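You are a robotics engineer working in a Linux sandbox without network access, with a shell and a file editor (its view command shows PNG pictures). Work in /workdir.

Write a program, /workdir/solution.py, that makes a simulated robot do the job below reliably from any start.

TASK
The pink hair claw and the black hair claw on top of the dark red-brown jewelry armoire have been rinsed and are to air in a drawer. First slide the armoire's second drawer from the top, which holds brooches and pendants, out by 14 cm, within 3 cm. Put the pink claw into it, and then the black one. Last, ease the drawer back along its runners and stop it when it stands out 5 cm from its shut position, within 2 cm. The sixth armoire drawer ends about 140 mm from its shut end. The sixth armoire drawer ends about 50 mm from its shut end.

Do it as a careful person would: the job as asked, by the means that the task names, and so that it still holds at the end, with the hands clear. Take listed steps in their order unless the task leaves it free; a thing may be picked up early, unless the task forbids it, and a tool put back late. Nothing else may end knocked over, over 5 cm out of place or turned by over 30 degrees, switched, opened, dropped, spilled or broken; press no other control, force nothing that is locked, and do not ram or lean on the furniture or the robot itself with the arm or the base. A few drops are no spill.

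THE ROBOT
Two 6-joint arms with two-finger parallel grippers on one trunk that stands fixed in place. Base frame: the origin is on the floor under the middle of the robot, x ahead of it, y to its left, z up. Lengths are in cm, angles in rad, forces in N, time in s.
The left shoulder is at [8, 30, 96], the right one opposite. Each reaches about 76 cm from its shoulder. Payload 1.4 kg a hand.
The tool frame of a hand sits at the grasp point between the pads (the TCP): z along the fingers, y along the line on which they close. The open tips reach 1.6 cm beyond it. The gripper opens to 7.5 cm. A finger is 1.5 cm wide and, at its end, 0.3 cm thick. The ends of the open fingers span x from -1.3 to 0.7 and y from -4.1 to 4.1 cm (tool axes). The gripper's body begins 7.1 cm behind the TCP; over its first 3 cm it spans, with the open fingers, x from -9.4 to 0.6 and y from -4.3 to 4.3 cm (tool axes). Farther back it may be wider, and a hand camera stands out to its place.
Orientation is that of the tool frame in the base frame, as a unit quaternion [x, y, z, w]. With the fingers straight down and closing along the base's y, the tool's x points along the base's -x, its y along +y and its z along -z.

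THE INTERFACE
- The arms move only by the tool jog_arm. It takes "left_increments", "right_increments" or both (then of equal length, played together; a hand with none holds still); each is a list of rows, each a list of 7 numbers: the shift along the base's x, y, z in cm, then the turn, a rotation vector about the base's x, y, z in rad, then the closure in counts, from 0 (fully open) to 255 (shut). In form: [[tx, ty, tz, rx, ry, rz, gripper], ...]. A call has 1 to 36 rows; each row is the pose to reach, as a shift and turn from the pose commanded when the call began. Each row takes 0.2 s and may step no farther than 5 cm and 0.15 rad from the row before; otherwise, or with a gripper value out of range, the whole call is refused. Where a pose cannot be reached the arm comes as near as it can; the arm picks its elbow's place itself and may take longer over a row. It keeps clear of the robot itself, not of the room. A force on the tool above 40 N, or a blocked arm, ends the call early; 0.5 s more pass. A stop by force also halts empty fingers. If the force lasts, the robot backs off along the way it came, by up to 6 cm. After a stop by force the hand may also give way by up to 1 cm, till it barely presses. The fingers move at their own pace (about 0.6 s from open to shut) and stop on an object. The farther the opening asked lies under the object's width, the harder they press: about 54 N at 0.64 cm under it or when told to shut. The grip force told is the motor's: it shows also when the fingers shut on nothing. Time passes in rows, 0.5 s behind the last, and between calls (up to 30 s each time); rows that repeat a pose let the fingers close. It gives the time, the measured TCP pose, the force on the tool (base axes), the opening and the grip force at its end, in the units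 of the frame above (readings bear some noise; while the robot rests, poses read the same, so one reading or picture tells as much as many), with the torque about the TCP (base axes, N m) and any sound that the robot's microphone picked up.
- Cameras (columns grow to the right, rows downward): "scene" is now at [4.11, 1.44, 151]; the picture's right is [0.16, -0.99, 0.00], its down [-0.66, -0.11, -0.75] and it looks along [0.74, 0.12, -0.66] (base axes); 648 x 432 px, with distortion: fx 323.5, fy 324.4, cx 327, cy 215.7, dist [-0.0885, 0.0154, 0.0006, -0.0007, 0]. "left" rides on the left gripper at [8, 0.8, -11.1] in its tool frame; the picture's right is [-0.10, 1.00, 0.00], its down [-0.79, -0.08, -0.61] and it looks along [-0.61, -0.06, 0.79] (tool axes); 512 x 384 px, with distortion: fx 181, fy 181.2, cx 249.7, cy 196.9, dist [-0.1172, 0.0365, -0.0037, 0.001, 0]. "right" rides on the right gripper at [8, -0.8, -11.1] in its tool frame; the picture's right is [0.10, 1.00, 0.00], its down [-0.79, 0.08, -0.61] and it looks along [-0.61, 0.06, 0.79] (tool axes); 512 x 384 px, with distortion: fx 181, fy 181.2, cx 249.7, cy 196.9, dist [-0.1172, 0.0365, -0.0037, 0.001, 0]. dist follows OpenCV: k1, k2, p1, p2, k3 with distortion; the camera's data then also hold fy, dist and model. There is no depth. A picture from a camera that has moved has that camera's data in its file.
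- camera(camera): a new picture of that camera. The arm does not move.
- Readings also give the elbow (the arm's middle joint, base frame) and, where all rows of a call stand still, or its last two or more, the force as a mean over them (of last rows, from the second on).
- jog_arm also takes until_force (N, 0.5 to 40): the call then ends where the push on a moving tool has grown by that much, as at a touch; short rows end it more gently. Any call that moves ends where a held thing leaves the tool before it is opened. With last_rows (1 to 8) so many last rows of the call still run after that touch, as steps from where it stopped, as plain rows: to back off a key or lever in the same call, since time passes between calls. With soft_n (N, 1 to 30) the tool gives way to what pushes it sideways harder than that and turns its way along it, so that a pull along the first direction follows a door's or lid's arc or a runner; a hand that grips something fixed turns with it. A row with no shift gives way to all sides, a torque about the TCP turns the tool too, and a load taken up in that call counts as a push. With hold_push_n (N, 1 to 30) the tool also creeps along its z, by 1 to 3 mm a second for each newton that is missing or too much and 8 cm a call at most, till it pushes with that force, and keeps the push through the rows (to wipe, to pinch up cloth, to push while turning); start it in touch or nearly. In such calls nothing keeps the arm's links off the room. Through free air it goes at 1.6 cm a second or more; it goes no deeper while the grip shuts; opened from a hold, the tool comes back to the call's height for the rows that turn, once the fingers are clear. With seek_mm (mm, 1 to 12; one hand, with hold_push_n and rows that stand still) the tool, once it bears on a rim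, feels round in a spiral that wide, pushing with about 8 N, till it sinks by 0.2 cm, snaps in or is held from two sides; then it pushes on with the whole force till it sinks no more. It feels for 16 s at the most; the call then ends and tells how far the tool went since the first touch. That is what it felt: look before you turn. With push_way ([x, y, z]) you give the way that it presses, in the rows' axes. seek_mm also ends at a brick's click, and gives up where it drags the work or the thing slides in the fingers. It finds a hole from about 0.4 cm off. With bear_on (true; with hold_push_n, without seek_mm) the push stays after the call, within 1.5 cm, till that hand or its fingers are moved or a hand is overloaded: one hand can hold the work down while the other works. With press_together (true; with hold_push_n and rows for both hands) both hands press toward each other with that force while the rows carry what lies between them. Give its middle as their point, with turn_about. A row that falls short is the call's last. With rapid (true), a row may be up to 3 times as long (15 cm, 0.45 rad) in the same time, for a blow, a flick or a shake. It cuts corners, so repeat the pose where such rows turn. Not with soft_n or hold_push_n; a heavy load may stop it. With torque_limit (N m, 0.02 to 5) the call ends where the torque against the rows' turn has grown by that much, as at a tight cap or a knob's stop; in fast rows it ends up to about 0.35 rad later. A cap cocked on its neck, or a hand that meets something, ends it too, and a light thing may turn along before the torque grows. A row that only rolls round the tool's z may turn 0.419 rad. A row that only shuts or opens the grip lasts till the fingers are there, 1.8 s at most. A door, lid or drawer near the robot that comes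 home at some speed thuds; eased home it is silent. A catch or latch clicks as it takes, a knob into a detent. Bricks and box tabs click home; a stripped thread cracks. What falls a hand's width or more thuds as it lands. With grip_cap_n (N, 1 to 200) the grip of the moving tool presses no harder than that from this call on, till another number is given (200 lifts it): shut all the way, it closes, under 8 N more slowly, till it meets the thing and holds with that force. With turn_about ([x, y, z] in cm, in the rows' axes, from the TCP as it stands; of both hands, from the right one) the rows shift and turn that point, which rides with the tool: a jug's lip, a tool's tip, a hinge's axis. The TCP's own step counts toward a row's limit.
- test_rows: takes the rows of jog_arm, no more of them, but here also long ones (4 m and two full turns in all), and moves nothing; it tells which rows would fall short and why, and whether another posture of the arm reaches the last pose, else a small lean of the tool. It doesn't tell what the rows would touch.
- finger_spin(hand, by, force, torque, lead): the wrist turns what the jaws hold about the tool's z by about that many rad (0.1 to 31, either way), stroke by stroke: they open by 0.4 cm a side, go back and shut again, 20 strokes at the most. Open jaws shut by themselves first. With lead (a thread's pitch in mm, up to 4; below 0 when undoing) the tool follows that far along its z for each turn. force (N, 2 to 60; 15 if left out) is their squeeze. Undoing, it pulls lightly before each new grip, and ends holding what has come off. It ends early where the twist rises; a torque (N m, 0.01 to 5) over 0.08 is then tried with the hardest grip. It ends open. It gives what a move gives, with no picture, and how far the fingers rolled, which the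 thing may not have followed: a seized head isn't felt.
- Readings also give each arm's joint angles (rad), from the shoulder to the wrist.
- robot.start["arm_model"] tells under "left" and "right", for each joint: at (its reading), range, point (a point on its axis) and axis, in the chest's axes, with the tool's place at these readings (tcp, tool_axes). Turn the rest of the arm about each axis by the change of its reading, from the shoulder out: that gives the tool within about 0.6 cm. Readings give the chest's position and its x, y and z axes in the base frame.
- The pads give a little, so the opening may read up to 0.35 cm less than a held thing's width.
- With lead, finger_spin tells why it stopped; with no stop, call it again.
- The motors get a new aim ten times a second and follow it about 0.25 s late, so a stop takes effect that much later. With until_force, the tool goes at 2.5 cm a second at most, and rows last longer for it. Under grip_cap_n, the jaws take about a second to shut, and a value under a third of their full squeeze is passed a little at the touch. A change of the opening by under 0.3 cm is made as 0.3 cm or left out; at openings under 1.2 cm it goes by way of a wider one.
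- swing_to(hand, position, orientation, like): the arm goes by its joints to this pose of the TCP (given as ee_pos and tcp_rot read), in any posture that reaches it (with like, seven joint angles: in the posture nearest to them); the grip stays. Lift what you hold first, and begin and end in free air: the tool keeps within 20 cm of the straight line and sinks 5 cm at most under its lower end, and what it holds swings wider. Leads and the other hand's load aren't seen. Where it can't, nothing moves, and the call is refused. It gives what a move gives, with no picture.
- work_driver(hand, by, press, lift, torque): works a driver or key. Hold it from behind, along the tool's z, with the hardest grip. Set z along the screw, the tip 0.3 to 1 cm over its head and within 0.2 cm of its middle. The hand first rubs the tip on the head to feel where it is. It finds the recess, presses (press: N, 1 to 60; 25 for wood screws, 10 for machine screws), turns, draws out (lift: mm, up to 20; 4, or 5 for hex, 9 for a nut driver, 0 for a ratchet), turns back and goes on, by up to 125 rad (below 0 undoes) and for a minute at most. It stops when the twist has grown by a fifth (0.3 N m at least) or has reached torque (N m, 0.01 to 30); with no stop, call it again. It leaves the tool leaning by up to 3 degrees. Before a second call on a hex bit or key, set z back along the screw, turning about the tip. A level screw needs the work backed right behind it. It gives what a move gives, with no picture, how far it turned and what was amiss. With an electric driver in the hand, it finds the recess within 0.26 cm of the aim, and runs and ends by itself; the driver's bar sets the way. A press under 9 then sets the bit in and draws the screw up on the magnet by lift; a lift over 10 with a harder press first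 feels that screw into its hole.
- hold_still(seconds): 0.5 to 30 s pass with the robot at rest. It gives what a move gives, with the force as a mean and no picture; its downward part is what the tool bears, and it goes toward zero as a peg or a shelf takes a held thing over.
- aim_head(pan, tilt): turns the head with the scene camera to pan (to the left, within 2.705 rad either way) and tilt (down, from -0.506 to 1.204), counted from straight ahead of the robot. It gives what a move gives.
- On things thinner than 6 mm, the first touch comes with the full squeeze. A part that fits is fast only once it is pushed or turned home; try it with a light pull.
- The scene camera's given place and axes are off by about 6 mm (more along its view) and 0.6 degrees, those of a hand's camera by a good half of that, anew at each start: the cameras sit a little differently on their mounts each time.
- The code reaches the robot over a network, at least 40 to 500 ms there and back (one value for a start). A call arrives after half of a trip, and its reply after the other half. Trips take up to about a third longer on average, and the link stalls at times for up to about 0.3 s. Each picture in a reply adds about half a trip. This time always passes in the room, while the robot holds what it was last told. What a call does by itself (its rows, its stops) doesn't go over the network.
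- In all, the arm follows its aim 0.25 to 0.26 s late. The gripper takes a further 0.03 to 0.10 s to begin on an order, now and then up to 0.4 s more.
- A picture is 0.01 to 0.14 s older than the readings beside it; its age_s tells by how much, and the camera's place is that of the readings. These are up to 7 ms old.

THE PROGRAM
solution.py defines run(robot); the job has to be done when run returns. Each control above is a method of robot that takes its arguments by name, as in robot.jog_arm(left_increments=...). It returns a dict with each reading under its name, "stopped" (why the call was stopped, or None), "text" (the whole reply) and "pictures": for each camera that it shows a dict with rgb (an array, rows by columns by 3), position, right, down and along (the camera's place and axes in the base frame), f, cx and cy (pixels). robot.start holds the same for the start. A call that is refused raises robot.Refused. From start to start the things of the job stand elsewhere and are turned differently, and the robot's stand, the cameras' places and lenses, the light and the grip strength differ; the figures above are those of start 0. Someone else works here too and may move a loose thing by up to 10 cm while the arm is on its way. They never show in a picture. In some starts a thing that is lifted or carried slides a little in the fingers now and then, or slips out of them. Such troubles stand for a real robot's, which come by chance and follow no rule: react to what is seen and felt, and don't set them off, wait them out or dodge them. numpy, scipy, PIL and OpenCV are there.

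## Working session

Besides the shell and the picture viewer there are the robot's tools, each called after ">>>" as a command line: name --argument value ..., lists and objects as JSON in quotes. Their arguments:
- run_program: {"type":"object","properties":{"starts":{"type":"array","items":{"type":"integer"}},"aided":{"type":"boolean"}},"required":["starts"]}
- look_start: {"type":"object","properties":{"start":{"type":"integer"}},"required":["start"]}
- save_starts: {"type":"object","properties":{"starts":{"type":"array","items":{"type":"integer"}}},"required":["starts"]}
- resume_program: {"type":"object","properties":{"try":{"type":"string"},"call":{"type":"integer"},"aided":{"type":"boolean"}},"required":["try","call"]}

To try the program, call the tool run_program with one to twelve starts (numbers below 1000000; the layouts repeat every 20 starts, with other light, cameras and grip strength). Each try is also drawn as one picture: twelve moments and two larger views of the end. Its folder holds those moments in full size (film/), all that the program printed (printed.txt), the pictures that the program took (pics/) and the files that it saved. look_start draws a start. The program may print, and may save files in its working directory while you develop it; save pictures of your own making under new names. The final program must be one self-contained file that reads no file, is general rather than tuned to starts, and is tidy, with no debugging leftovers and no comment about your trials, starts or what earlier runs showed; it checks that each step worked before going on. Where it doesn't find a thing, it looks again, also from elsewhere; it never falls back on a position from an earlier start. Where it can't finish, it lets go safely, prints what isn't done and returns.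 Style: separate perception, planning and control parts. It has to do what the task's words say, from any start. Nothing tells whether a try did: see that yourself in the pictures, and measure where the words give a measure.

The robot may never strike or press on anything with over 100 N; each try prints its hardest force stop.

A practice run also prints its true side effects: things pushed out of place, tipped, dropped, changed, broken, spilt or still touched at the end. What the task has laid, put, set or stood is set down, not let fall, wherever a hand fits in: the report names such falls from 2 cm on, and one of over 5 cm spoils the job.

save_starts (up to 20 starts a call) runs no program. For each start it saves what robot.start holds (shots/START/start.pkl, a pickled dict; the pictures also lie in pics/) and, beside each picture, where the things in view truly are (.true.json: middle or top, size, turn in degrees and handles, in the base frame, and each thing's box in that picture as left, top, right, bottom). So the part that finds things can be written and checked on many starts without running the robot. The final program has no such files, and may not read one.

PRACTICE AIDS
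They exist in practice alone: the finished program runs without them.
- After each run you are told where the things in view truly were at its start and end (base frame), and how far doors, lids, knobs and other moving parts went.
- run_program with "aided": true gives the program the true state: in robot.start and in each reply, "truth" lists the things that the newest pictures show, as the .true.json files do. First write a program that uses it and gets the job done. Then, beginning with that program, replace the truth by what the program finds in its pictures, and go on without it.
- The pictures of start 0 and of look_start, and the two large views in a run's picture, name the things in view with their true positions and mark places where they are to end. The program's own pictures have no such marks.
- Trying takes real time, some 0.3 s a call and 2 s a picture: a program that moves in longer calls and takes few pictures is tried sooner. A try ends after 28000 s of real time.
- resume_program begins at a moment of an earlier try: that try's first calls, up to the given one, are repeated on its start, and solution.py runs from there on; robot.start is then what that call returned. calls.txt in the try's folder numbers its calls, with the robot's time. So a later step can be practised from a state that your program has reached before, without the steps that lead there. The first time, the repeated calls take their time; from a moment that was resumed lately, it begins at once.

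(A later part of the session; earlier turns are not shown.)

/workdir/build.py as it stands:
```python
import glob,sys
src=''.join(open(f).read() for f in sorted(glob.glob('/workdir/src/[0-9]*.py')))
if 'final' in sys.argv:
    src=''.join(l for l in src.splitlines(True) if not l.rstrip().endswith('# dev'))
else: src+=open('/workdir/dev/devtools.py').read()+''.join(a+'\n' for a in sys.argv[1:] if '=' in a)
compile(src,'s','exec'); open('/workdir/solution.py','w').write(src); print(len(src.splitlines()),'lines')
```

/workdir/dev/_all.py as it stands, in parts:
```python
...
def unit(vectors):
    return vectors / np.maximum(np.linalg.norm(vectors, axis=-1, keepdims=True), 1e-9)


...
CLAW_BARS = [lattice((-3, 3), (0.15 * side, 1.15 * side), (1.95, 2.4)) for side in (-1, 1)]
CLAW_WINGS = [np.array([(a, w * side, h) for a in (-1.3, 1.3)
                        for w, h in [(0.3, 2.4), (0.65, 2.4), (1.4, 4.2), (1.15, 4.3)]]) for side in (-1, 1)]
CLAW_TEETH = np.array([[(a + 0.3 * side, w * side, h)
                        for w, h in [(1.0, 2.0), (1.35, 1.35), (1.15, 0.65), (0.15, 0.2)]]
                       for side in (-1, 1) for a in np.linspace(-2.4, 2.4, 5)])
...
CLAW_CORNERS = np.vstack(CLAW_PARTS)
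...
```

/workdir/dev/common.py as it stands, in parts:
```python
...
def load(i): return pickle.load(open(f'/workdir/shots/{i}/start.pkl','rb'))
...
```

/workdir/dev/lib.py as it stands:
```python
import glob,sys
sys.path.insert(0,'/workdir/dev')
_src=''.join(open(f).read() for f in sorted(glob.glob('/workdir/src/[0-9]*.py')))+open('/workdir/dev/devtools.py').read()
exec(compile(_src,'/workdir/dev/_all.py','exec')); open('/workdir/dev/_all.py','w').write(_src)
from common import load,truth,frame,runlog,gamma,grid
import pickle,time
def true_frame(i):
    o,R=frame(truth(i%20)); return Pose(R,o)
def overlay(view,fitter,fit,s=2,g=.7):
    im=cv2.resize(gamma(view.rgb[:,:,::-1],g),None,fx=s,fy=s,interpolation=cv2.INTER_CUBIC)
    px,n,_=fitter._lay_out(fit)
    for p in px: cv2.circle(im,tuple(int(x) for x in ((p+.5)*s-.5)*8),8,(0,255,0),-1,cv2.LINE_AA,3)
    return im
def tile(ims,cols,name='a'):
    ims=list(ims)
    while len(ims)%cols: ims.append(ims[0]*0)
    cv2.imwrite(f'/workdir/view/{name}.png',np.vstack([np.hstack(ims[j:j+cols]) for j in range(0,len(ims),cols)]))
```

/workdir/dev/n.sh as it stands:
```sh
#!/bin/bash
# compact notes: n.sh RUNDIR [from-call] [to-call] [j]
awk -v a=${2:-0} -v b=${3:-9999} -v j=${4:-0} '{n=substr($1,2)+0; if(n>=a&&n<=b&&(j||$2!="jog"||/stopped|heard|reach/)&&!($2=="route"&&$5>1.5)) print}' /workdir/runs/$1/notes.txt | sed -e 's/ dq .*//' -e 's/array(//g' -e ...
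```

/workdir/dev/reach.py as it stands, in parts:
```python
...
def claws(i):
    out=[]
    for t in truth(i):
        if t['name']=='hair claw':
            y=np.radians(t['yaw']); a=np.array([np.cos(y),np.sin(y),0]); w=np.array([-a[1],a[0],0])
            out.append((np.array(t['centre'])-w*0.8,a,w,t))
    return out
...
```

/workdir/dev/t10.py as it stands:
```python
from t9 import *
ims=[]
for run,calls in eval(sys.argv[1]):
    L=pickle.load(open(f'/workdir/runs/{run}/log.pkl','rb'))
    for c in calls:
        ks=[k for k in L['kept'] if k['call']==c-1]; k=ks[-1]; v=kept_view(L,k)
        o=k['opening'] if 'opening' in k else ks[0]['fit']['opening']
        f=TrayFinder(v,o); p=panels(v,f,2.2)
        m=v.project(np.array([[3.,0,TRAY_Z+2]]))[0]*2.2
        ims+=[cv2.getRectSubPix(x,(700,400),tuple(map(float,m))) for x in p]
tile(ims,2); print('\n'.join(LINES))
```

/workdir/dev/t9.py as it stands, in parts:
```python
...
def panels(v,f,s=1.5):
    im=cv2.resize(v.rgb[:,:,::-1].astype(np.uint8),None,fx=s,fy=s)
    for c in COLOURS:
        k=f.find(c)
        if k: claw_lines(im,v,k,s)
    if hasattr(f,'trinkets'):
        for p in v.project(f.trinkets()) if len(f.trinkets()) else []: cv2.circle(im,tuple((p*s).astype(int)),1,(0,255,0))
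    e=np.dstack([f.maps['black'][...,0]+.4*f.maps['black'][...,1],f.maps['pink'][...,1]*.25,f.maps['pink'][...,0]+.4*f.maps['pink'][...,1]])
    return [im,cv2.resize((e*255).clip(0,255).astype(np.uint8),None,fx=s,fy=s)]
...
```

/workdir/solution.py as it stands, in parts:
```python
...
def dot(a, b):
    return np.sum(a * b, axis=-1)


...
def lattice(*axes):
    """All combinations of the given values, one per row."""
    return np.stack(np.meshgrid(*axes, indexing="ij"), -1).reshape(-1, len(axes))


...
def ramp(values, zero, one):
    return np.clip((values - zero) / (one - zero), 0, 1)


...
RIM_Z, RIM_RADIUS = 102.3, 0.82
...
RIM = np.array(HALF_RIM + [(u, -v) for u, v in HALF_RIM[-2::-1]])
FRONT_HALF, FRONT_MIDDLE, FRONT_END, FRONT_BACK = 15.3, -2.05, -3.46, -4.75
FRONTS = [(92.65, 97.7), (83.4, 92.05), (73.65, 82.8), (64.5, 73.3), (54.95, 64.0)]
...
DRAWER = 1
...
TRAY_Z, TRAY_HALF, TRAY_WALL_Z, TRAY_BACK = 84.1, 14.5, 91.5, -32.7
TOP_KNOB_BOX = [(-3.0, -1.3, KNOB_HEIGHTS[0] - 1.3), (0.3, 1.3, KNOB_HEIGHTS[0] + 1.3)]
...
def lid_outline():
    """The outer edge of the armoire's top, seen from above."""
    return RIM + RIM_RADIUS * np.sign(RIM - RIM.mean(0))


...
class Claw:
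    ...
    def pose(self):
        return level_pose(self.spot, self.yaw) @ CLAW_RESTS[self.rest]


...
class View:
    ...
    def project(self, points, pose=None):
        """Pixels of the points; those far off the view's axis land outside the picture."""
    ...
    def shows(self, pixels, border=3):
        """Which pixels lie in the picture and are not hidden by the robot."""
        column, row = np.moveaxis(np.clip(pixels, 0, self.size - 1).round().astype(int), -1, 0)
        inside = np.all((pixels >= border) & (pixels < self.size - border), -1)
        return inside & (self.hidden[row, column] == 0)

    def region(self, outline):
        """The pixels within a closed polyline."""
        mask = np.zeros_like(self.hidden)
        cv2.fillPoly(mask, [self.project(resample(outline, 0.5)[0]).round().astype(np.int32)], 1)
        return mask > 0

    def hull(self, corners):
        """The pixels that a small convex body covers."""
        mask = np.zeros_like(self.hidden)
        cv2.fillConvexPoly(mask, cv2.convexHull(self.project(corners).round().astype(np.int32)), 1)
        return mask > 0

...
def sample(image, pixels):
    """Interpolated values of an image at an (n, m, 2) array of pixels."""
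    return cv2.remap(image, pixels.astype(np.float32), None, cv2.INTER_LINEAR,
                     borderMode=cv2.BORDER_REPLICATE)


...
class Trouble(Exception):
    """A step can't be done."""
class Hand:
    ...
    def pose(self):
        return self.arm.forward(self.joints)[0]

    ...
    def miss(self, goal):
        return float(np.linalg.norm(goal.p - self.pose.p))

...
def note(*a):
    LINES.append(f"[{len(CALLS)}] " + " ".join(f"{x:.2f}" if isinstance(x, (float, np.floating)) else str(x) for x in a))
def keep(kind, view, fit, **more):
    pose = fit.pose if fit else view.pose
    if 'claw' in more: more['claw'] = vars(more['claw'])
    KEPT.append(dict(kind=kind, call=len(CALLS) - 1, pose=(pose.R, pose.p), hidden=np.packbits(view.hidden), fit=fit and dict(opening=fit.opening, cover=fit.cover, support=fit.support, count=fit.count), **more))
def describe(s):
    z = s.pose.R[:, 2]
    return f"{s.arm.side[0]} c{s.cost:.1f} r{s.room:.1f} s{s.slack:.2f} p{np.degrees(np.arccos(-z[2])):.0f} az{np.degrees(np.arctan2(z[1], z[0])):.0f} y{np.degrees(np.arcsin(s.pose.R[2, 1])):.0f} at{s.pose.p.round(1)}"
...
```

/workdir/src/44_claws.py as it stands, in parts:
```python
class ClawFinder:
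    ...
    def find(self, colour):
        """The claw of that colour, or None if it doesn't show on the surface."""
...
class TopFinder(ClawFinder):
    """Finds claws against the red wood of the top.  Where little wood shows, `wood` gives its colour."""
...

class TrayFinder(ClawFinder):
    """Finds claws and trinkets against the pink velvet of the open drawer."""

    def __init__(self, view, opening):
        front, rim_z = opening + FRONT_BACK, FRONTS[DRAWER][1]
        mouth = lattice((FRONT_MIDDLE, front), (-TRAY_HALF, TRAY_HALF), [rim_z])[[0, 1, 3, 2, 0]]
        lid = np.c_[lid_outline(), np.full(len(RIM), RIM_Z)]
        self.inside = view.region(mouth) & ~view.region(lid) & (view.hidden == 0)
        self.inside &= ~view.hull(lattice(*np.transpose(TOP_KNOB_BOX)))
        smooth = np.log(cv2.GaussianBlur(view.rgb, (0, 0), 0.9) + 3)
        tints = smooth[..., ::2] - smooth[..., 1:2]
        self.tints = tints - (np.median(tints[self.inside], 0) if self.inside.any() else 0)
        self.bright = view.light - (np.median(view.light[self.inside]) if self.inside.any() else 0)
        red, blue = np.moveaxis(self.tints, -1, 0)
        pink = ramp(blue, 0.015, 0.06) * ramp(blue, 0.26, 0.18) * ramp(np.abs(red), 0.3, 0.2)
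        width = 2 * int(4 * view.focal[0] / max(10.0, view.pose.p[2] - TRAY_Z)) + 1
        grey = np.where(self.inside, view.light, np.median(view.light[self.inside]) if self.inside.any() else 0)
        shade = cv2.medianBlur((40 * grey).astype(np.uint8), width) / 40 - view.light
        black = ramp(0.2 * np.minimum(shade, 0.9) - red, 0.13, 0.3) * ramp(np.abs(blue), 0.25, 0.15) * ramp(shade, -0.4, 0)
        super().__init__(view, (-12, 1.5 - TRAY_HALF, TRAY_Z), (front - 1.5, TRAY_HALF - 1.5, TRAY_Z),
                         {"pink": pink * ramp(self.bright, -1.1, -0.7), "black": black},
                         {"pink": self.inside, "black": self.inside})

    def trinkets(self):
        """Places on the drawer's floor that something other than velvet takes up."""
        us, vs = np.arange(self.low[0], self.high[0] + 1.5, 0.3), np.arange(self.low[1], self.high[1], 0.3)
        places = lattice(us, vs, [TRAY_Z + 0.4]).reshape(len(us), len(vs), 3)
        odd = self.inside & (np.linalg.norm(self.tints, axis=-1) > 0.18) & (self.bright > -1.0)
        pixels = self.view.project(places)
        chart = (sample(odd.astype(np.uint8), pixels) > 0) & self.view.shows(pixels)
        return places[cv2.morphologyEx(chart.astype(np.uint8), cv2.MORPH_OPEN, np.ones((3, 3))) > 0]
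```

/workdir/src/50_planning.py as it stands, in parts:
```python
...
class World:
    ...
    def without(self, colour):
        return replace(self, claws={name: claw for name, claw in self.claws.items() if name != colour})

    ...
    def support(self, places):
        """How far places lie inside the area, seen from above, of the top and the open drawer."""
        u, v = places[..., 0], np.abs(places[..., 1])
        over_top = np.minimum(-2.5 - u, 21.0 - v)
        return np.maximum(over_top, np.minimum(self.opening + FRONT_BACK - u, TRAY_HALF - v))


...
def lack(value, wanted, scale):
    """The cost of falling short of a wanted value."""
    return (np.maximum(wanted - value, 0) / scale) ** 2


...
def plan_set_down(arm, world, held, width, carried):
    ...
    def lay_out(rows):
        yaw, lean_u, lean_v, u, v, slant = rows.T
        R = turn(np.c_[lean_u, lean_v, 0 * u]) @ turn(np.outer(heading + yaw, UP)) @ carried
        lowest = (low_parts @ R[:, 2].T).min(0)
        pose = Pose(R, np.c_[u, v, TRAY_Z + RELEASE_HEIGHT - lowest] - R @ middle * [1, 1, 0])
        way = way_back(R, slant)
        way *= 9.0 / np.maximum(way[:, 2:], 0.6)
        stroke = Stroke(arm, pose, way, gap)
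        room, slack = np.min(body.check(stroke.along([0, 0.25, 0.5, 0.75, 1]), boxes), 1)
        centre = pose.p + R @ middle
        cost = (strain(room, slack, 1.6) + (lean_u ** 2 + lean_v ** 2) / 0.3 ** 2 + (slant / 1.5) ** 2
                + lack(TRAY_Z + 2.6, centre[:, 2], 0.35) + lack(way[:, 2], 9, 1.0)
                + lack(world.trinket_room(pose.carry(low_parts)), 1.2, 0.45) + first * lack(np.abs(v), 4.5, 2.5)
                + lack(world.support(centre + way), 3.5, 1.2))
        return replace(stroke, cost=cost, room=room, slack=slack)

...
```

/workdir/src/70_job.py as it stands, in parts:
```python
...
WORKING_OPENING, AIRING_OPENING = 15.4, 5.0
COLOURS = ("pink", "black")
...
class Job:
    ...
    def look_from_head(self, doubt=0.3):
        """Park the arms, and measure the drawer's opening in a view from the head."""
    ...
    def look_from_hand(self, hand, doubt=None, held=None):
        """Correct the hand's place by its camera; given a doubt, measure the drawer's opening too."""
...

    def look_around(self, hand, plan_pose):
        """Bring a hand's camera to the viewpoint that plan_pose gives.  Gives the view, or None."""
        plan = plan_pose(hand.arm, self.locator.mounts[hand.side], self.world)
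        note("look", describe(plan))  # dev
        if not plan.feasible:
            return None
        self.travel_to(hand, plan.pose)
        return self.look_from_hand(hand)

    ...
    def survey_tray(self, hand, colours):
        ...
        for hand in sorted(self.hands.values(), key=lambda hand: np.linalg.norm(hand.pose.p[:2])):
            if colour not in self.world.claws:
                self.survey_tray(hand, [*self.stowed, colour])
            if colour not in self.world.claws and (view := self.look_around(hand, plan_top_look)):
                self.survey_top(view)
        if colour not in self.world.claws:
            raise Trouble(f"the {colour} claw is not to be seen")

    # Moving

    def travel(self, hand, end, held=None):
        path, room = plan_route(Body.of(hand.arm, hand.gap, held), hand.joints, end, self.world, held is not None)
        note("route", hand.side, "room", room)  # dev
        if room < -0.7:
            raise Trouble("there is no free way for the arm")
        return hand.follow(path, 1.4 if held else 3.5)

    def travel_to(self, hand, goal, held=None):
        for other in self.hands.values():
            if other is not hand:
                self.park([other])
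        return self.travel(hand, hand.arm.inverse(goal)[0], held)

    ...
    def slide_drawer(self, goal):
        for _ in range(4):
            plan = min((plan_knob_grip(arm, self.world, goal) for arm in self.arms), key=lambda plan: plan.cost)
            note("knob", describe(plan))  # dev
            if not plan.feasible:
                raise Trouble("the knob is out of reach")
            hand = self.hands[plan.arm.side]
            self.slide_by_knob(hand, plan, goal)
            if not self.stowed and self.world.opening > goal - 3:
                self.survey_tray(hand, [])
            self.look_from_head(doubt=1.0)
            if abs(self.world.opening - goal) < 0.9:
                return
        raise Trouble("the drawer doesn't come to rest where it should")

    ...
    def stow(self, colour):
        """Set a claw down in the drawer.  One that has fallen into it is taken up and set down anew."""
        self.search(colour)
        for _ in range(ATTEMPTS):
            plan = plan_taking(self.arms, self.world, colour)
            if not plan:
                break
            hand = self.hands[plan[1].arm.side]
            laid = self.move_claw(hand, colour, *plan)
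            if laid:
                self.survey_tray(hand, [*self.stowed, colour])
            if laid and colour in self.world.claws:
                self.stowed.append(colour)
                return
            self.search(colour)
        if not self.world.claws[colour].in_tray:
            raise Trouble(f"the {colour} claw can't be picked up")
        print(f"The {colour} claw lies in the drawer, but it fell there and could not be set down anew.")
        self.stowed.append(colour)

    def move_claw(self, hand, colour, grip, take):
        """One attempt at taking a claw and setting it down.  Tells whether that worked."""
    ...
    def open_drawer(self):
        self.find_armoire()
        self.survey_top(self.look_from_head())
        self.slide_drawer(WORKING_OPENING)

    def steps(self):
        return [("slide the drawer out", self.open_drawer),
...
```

View /workdir/view/a.png

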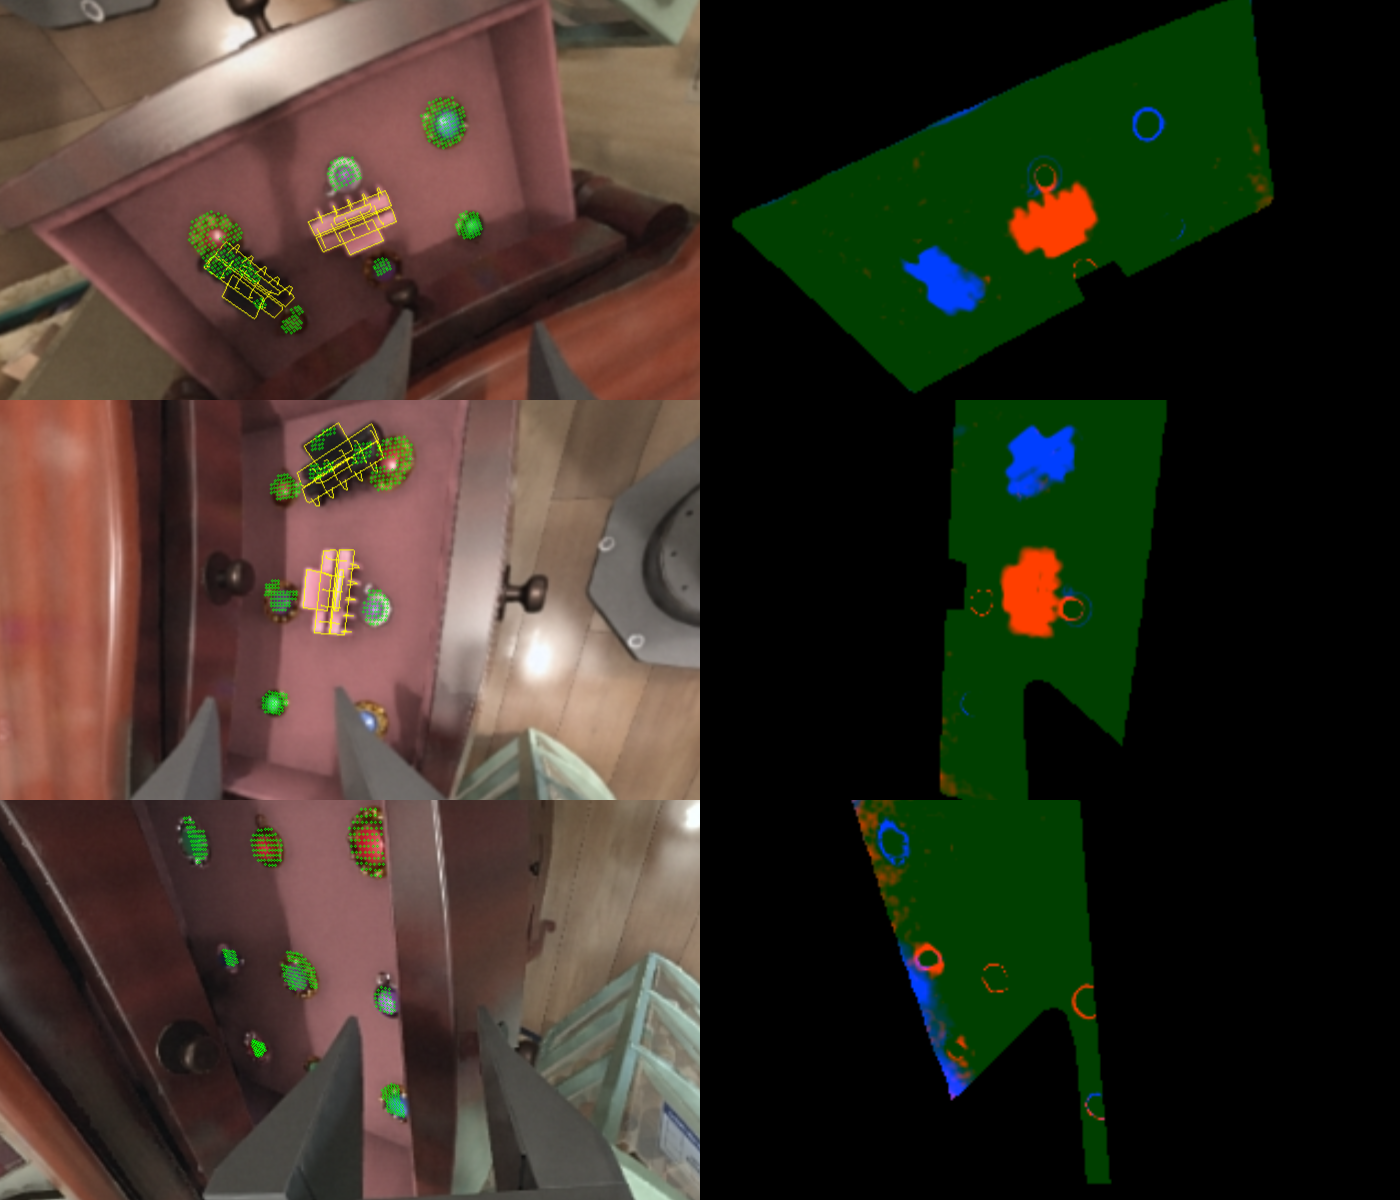

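```bash
cd /workdir && python3 - <<'E'
def sub(f,a,b,n=1):
    s=open(f).read(); assert a in s,(f,a); open(f,'w').write(s.replace(a,b) if n==0 else s.replace(a,b,n))
s=open('src/44_claws.py').read()
i=s.index('class TrayFinder')
s=s[:i]+'''class TrayFinder(ClawFinder):
    """Finds claws and trinkets against the pink velvet of the open drawer."""

    def __init__(self, view, opening):
        front, rim_z = opening + FRONT_BACK, FRONTS[DRAWER][1]
        mouth = lattice((FRONT_MIDDLE, front), (-TRAY_HALF, TRAY_HALF), [rim_z])[[0, 1, 3, 2, 0]]
        lid = np.c_[lid_outline(), np.full(len(RIM), RIM_Z)]
        inside = view.region(mouth) & ~view.region(lid) & ~view.hull(lattice(*np.transpose(TOP_KNOB_BOX)))
        inside &= view.hidden == 0
        smooth = np.log(cv2.GaussianBlur(view.rgb, (0, 0), 0.9) + 3)
        channels = np.dstack([view.light, smooth[..., ::2] - smooth[..., 1:2]])
        light, red, blue = np.moveaxis(channels - (np.median(channels[inside], 0) if inside.any() else 0), -1, 0)
        claw_pixels = 2 * int(4 * view.focal[0] / max(10.0, view.pose.p[2] - TRAY_Z)) + 1
        velvet_light = cv2.medianBlur(np.uint8(np.clip(128 + 40 * light * inside, 0, 255)), claw_pixels) / 40 - 3.2
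        shade = np.minimum(velvet_light - light, 0.9)
        pink = ramp(blue, 0.015, 0.06) * ramp(blue, 0.26, 0.18) * ramp(np.abs(red), 0.3, 0.2) * ramp(light, -1.1, -0.7)
        black = ramp(0.2 * shade - red, 0.11, 0.27) * ramp(np.abs(blue), 0.25, 0.15) * ramp(shade, -0.4, 0)
        self.odd = inside & (np.hypot(red, blue) > 0.18) & (light > -1.0)
        super().__init__(view, (-7, 1.5 - TRAY_HALF, TRAY_Z), (front - 1.5, TRAY_HALF - 1.5, TRAY_Z),
                         {"pink": pink, "black": black}, {"pink": inside, "black": inside})

    def trinkets(self):
        """Places (u, v) on the drawer's floor that something other than velvet takes up."""
        us, vs = np.arange(self.low[0], self.high[0] + 1.5, 0.3), np.arange(self.low[1], self.high[1], 0.3)
        places = lattice(us, vs, [TRAY_Z + 0.4]).reshape(len(us), len(vs), 3)
        pixels = self.view.project(places)
        chart = (sample(self.odd.astype(np.uint8), pixels) > 0) & self.view.shows(pixels)
        return places[cv2.morphologyEx(chart.astype(np.uint8), cv2.MORPH_OPEN, np.ones((3, 3))) > 0, :2]
'''
open('src/44_claws.py','w').write(s)
sub('dev/t9.py','v.project(f.trinkets())','v.project(np.c_[f.trinkets(),np.full(len(f.trinkets()),TRAY_Z+.4)])')
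s=open('src/70_job.py').read()
i=s.index('    def look_around'); j=s.index('    # Moving')
s=s[:i]+'''    def views_from(self, plan_viewpoint):
        """Views from each hand in turn that can get to its viewpoint, the handiest first."""
        plans = {hand: plan_viewpoint(hand.arm, self.locator.mounts[side], self.world)
                 for side, hand in self.hands.items()}
        for hand in sorted(plans, key=lambda hand: plans[hand].cost + 0.2 * hand.miss(plans[hand].pose)):
            note("look", describe(plans[hand]))  # dev
            if plans[hand].feasible:
                self.travel_to(hand, plans[hand].pose)
                yield self.look_from_hand(hand)

    def note_claws(self, finder, colours):
        self.world.claws.update({colour: claw for colour in colours if (claw := finder.find(colour))})

    def survey_top(self, view):
        finder = TopFinder(view, self.wood)
        self.wood = finder.wood
        self.note_claws(finder, [colour for colour in COLOURS if colour not in self.stowed])

    def survey_trinkets(self):
        for view in self.views_from(plan_tray_look):
            keep("tray", view, None, opening=self.world.opening)  # dev
            self.world.trinkets = KDTree(TrayFinder(view, self.world.opening).trinkets() - (self.world.opening, 0))
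            return

    def find_in_tray(self, colour):
        for view in self.views_from(plan_tray_look):
            keep("tray", view, None, opening=self.world.opening)  # dev
            self.note_claws(TrayFinder(view, self.world.opening), [*self.stowed, colour])
            if colour in self.world.claws:
                return True
        return False

    def search(self, colour):
        """Look for a claw on the top from the head, then in the drawer and on the top from the hands."""
        self.world = self.world.without(colour)
        self.survey_top(self.look_from_head())
        if colour in self.world.claws or self.find_in_tray(colour):
            return
        for view in self.views_from(plan_top_look):
            self.survey_top(view)
            if colour in self.world.claws:
                return
        raise Trouble(f"the {colour} claw is not to be seen")

'''+s[j:]
open('src/70_job.py','w').write(s)
sub('src/70_job.py','''            if not self.stowed and self.world.opening > goal - 3:
                self.survey_tray(hand, [])
''','')
sub('src/70_job.py','''        self.slide_drawer(WORKING_OPENING)
''','''        self.slide_drawer(WORKING_OPENING)
        self.survey_trinkets()
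''')
sub('src/70_job.py','''            laid = self.move_claw(hand, colour, *plan)
            if laid:
                self.survey_tray(hand, [*self.stowed, colour])
            if laid and colour in self.world.claws:
''','''            if self.move_claw(hand, colour, *plan) and self.find_in_tray(colour):
''')
sub('src/50_planning.py','''        centre = pose.p + R @ middle
''','''        centre = pose.p + R @ middle
        roll = dot(np.c_[lean_u, lean_v], (R @ held.R[:, 0])[:, :2])
''')
sub('src/50_planning.py','''                + lack(world.support(centre + way), 3.5, 1.2))''','''                + lack(world.support(centre + way), 3.5, 1.2) + lack(0.2, np.abs(roll), 0.12))''')
E
export OMP_NUM_THREADS=1 OPENBLAS_NUM_THREADS=1; python3 dev/t10.py "[('010_start13',(76,85)),('010_start4',(20,))]"; python3 build.py "DROPS=[1,0,1]"; tail -3 solution.py
```

```text
[0]   found pink [(array([ 1.6,  0.5, 84.1]), 1.49, 'upright', 0.97, 1.0)]
[0]   found black [(array([ 1.1,  9.3, 84.1]), 3.49, 'upright', 0.63, 1.0)]
[0]   found pink [(array([ 1.7,  0.5, 84.1]), 1.54, 'upright', 0.95, 1.0)]
[0]   found black [(array([ 1.2,  9.4, 84.1]), 3.54, 'upright', 0.64, 1.0)]
[0]   found pink []
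[0]   found black []
1725 lines
    if DROPS and DROPS.pop(0):
        hand.go_by(np.array([-1.5, 0, 4.0]), 1.5); hand.open_to(7.5); hand.shut(20); note("INJECTED DROP")
DROPS=[1,0,1]
```

>>> run_program --starts '[13]' --aided true

```text
start 13: the program ran to its end; ended at 304 s after 108 calls; force stops 0; side effects: claw was dropped, not set down; hair claw was let fall 10 cm into its place; picture: runs/011_start13/film.png
truly, at the start (base frame, cm): sixth armoire drawer middle [60.1, -26.8, 86.4], slid to 0.0 (shut 0.0, open 20.0); hair claw middle [47.7, -29.6, 105.2], turned 79.0 degrees; hair claw middle [61.9, -22.0, 105.2], turned 30.0 degrees; scrunchie middle [45.4, 34.6, 73.6]; round hairbrush middle [58.6, 30.7, 79.2], turned -135.0 degrees; witch hazel bottle cap middle [58.6, 37.3, 82.2], turned -105.0 degrees; face wash tube middle [58.3, 23.3, 81.7], turned -105.0 degrees; witch hazel bottle middle [58.6, 37.3, 77.5], turned -105.0 degrees; pink hair claw jaw middle [49.4, -29.9, 104.4], turned to -0.0 degrees (shut 0.0, open 45.0); shower caddy middle [63.1, 29.0, 80.7], turned -93.0 degrees; blue lotion bottle pump middle [67.9, 29.2, 86.8], slid to -0.0 (shut 0.0, open 1.2); green bubble bath bottle flip top middle [67.5, 21.8, 83.0], turned to -0.0 degrees (shut 0.0, open 150.0); micellar water bottle cap middle [68.5, 36.2, 83.6], turned -105.0 degrees; lotion bottle middle [67.9, 28.8, 78.3], turned -93.0 degrees; bubble bath bottle middle [67.6, 21.8, 77.5], turned -93.0 degrees; micellar water bottle middle [68.5, 36.2, 78.3], turned -105.0 degrees
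truly, at the end (base frame, cm): sixth armoire drawer middle [56.0, -23.3, 86.4], slid to 5.39 (shut 0.0, open 20.0); hair claw middle [49.5, -24.2, 87.1], turned 11.0 degrees; hair claw middle [51.2, -29.9, 86.2], turned 27.0 degrees; scrunchie middle [19.1, -70.4, 104.1]; cologne bottle cap middle [61.1, -47.3, 116.6], turned -127.0 degrees; cologne bottle middle [61.1, -47.3, 110.0], turned -127.0 degrees; pink hair claw jaw middle [47.8, -23.4, 87.1], turned to -0.0 degrees (shut 0.0, open 45.0); brooch middle [47.8, -28.4, 84.5], turned 91.0 degrees; armoire lid middle [64.3, -30.7, 102.2], turned to -0.0 degrees (shut 0.0, open 88.0); back scrubber middle [28.3, -82.7, 114.5], turned -125.0 degrees
truly, parts that move: sixth armoire drawer slides from 0 (shut) to 200 (open) mm: 0 at the start, 0 to 154.3 on the way, 53.9 at the end; pink hair claw jaw turns from 0 (shut) to 45 (open) degrees: -0 at the start, -0 to -0 on the way, -0 at the end; blue lotion bottle pump slides from 0 (shut) to 12 (open) mm: -0 at the start, -0 to -0 on the way, -0 at the end; green bubble bath bottle flip top turns from 0 (shut) to 150 (open) degrees: -0 at the start, -0 to -0 on the way, -0 at the end; top armoire drawer slides from 0 (shut) to 200 (open) mm: 0 at the start, 0 to 0 on the way, 0 at the end; fifth armoire drawer slides from 0 (shut) to 200 (open) mm: 0 at the start, 0 to 0 on the way, 0 at the end; black hair claw jaw turns from 0 (shut) to 45 (open) degrees: -0 at the start, -0 to -0 on the way, -0 at the end; fourth armoire drawer slides from 0 (shut) to 200 (open) mm: 0 at the start, 0 to 0 on the way, 0 at the end
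calls 108 wall 504
```

```bash
cd /workdir && dev/n.sh 011_start13 33 95 | grep -v "] hand\|] scene"; dev/n.sh 011_start13 38 42 1;  dev/n.sh 011_start13 56 64 1 | grep jog
```

```text
[33] refined [0. 0. 0.] 0.00 0.96 1.00
[37] put r c5.5 r0.9 s0.20 p45 az167 y-8 at[ 3. 2.3 86.9]
[41] jog r 2 [0. 0. 0.] -> [ 6.48 0.51 99.7 ] F [2. 2. 1.] gap 7.49 0.00 heard: thud
[42] INJECTED DROP
[45] found pink [([-25. , -12.6, 103.1]), 0.35, 'upright', 0.39, 1.0)]
[45] found black [([-12.4, -4.6, 103.1]), 1.27, 'upright', 0.73, 1.0), ([-33.4, -16.1, 103.1]), 6.22, 'on its side', 0.27, 0.61)]
[45] look r c3.4 r3.5 s0.24 p22 az-103 y22 at[ 3.7 1.5 105.6]
[47] found pink [([ 6.1, 4.5, 84.1]), 1.52, 'upright', 0.75, 1.0)]
[47] option 1.57 2.60 r c4.9 r0.6 s0.38 p31 az179 y0 at[ 6.8 4.5 88.7] r c4.9 r0.6 s0.38 p31 az179 y0 at[ 6.8 4.5 88.7]
[50] refined [-0.01 -1.05 -0.14] 4.93 0.02 0.17
[50] take r c5.0 r0.6 s0.40 p31 az179 y0 at[ 6.8 4.5 88.7]
[52] refined [ 0.01 0.01 -0.03] 0.52 -0.01 0.10
[55] refined [0. 0. 0.] 0.00 0.00 0.00
[59] jog r 6 [0.01 0. 1.8 ] -> [ 6.9 4.79 90. ] F [-0. 0. 0.] gap 2.48 18.20 stopped in row 6 (right hand): the held thing left the tool; the commanded pose is now the measured one
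[61] look r c3.3 r3.5 s0.30 p24 az-105 y24 at[ 3.3 1.2 105.9]
[63] found pink [([ 5.9, 5.3, 84.1]), 0.71, 'upright', 0.42, 1.0)]
[63] look l c10.9 r5.9 s0.12 p33 az145 y-25 at[ 9.1 -4. 102.8]
[66] found pink [([ 6.3, 5.7, 84.1]), -0.28, 'upright', 0.54, 1.0)]
[68] found black [([-12.6, -4.7, 103.1]), 1.25, 'upright', 0.71, 1.0), ([-33.4, -16. , 103.1]), 6.22, 'on its side', 0.25, 0.62)]
[68] option 3.14 3.10 r c2.3 r0.6 s0.11 p49 az-111 y-0 at[-12.2 -3.8 105.1] r c6.0 r1.3 s0.28 p40 az-178 y2 at[ 3.4 -8. 87. ]
[71] refined [-0.15 0.26 -0.13] -0.47 0.72 1.00
[71] take r c2.3 r0.6 s0.11 p49 az-111 y0 at[-12.4 -3.5 105.1]
[73] refined [-0.06 0.06 -0.02] 0.27 0.78 0.87
[77] refined [ 0.15 -0.07 -0.06] -0.31 0.78 0.82
[81] put r c9.3 r0.5 s0.64 p45 az-132 y-20 at[ 0.8 9.2 87.2]
[90] look r c3.1 r3.4 s0.18 p21 az-107 y21 at[ 2.9 -0.8 106.3]
[92] found pink [([ 6.5, 5.4, 84.1]), 3.54, 'upright', 0.45, 1.0)]
[92] found black [([ 0. , 8.7, 84.1]), 1.2, 'upright', 0.6, 1.0)]
[92] knob l c0.8 r1.2 s0.26 p78 az174 y-26 at[15.5 0.1 87.5]
[38] jog r 6 [-0.03 -0. 2.95] -> [ -6.06 10.2 108.31] F [-6. 0. -4.] gap 6.01 17.30 
[39] jog r 20 [ -4.44 16.56 -12.62] -> [ 7.63 0.65 95.94] F [-3. -4. -1.] gap 5.97 17.40 
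[40] jog r 5 [ 1.13 -1.01 3.98] -> [ 6.4 0.57 99.75] F [-5. -2. -4.] gap 5.97 17.50 
[41] jog r 2 [0. 0. 0.] -> [ 6.48 0.51 99.7 ] F [2. 2. 1.] gap 7.49 0.00 heard: thud
[42] jog r 6 [0. 0. 0.] -> [ 6.44 0.49 99.68] F [2. 1. 2.] gap 0.00 12.50 
[42] INJECTED DROP
[56] jog r 9 [ 1.15 -1.14 -3.67] -> [ 6.99 4.31 88.67] F [-1. 1. 1.] gap 4.98 0.20 
[58] jog r 6 [0. 0. 0.] -> [ 6.83 4.65 88.93] F [-2. 0. 4.] gap 3.63 16.80 
[59] jog r 6 [0.01 0. 1.8 ] -> [ 6.9 4.79 90. ] F [-0. 0. 0.] gap 2.48 18.20 stopped in row 6 (right hand): the held thing left the tool; the commanded pose is now the measured one
[60] jog r 2 [0. 0. 0.] -> [ 6.92 4.77 90.01] F [-0. -1. -1.] gap 4.98 0.10 
[61] jog r 10 [-2.78 2.47 6.9 ] -> [10.68 4.86 96.13] F [ 1. -1. -2.] gap 4.98 0.10 
[62] jog r 9 [ 8.11 -2.03 9.99] -> [ 3.49 1.15 106.52] F [-5. -0. -4.] gap 4.98 0.00 
[64] jog r 13 [-22.1 -22.08 11.16] -> [ 6.02 32.52 117.88] F [0. 0. 4.] gap 4.98 0.00 
```

```bash
cd /workdir && export OMP_NUM_THREADS=1 OPENBLAS_NUM_THREADS=1; python3 dev/t10.py "[('011_start13',(47,63,92))]" >/dev/null; cp view/a.png view/b.png; python3 dev/show.py 11 "(50,52,55,57)"; python3 - <<'E'
import pickle
L=pickle.load(open('/workdir/runs/011_start13/log.pkl','rb'))
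for c in (47,58,59,63):
    print(c,[(t['name'],t.get('centre'),t.get('yaw'),t.get('size')) for t in L['calls'][c-1][2].get('truth',[]) if 'claw' in t['name']])
E
```

```text
47 [('hair claw', [43.2, -17.3, 86.5], 59.0, [6.0, 1.5, 4.3]), ('hair claw', [61.9, -22.0, 105.2], 30.0, [6.0, 1.5, 4.3]), ('black hair claw jaw', [62.7, -23.4, 104.4], None, None), ('pink hair claw jaw', [41.4, -16.9, 87.0], None, None)]
58 [('hair claw', [42.5, -17.8, 86.9], 46.0, [6.0, 1.5, 4.3]), ('hair claw', [61.9, -22.0, 105.2], 30.0, [6.0, 1.5, 4.3]), ('pink hair claw jaw', [40.8, -17.1, 87.2], None, None), ('black hair claw jaw', [62.7, -23.4, 104.4], None, None)]
59 [('hair claw', [42.7, -17.5, 87.1], 47.0, [6.0, 1.5, 4.3]), ('hair claw', [61.9, -22.0, 105.2], 30.0, [6.0, 1.5, 4.3]), ('pink hair claw jaw', [40.9, -16.9, 87.2], None, None), ('black hair claw jaw', [62.7, -23.4, 104.4], None, None)]
63 [('hair claw', [42.3, -17.9, 87.1], 130.0, [6.0, 1.5, 4.3]), ('hair claw', [61.9, -22.0, 105.2], 30.0, [6.0, 1.5, 4.3]), ('black hair claw jaw', [62.7, -23.4, 104.4], None, None), ('pink hair claw jaw', [40.6, -17.2, 87.1], None, None)]
```

View /workdir/view/b.png

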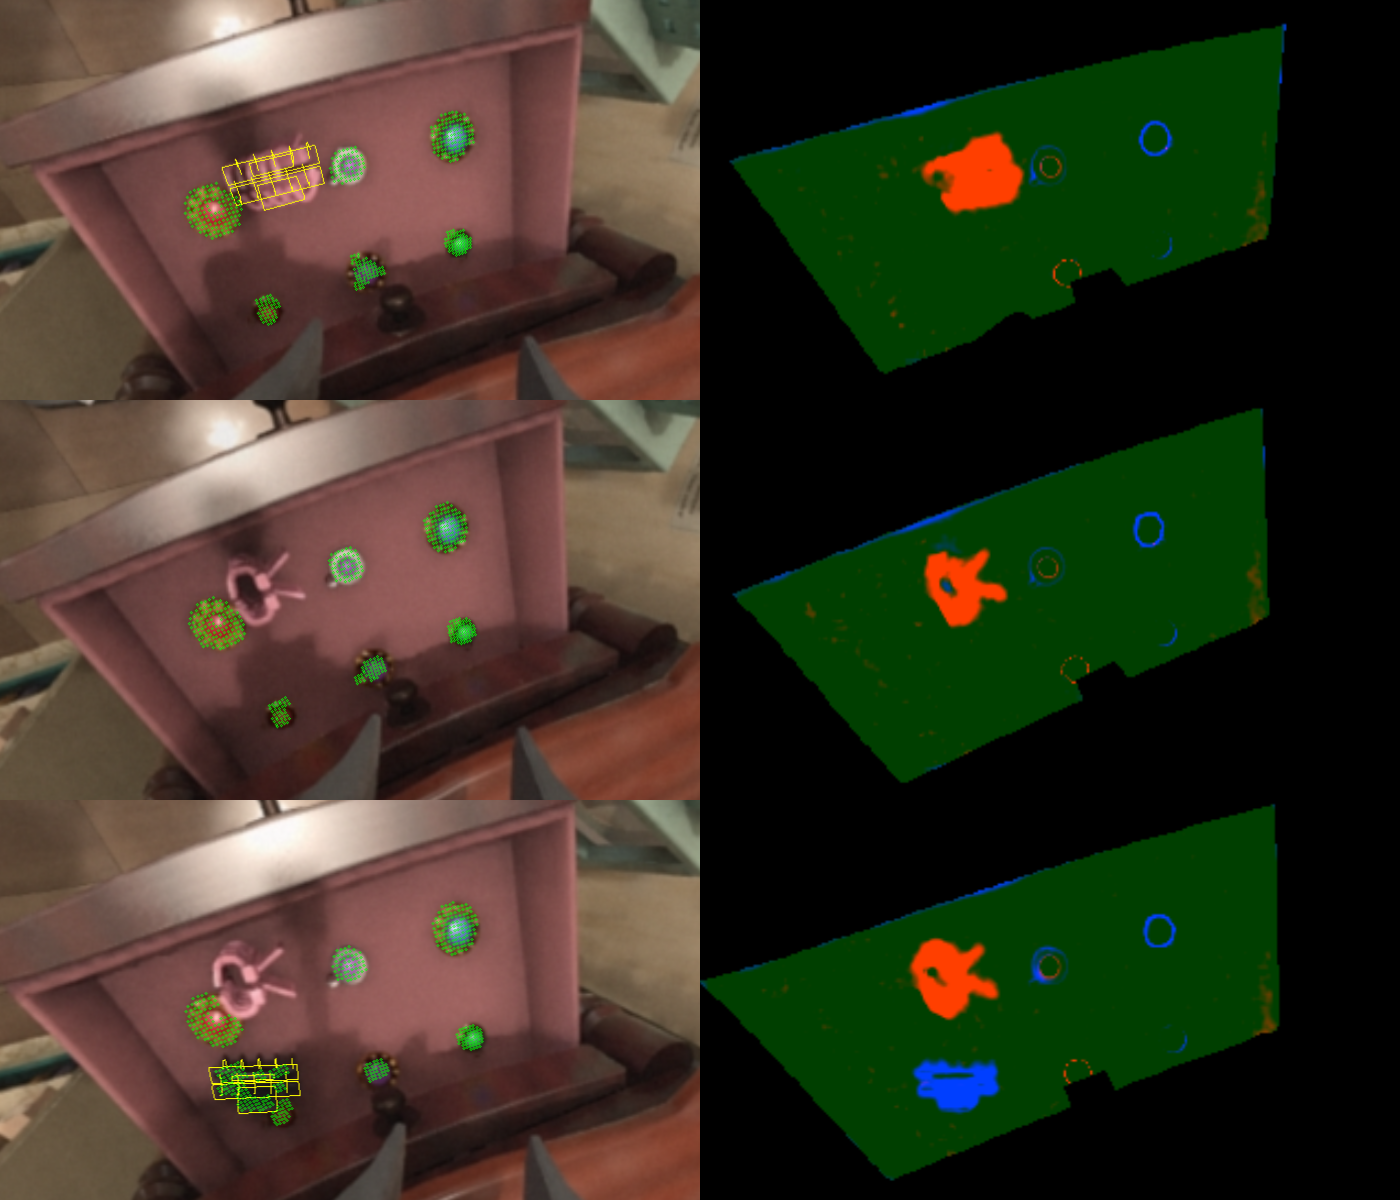

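```bash
cd /workdir && export OMP_NUM_THREADS=1 OPENBLAS_NUM_THREADS=1; cd dev && python3 - <<'E'
from lib import *
from scipy.spatial import ConvexHull
P=np.vstack([*CLAW_BARS,*CLAW_WINGS,CLAW_TEETH.reshape(-1,3),CLAW_CORNERS])
H=ConvexHull(P); com=np.array([0,0,2.0])
seen=[]
for eq in H.equations:
    n=eq[:3]
    if any(np.allclose(n,s,atol=1e-3) for s in seen) or n[0]<-1e-6 or n[1]<-1e-6: continue
    seen.append(n); on=P[np.abs(P@n+eq[3])<0.03]
    a=unit(np.cross(n,[.3,.5,.8])); b=np.cross(n,a); Q=(on-com)@np.c_[a,b]
    m=-ConvexHull(Q).equations[:,2].max()
    if m>-.3: print(n.round(2),'height',round(-(com@n+eq[3]),2),'margin',round(m,2))
E
```

```text
[ 0.94  0.31 -0.1 ] height 3.2 margin -0.18
[0.89 0.45 0.  ] height 3.2 margin -0.14
[-0.    0.37  0.93] height 2.56 margin -0.21
[-0.    1.    0.05] height 1.51 margin 0.78
[-0.    0.95 -0.3 ] height 1.69 margin -0.21
[-0.    0.49 -0.87] height 1.94 margin 0.41
[ 0.  0. -1.] height 2.0 margin 0.4
[ 0.99  0.   -0.1 ] height 2.99 margin 0.26
[-0. -0.  1.] height 2.3 margin 1.15
[ 1. -0. -0.] height 3.0 margin 0.05
[ 0.75 -0.    0.67] height 2.5 margin 0.85
```

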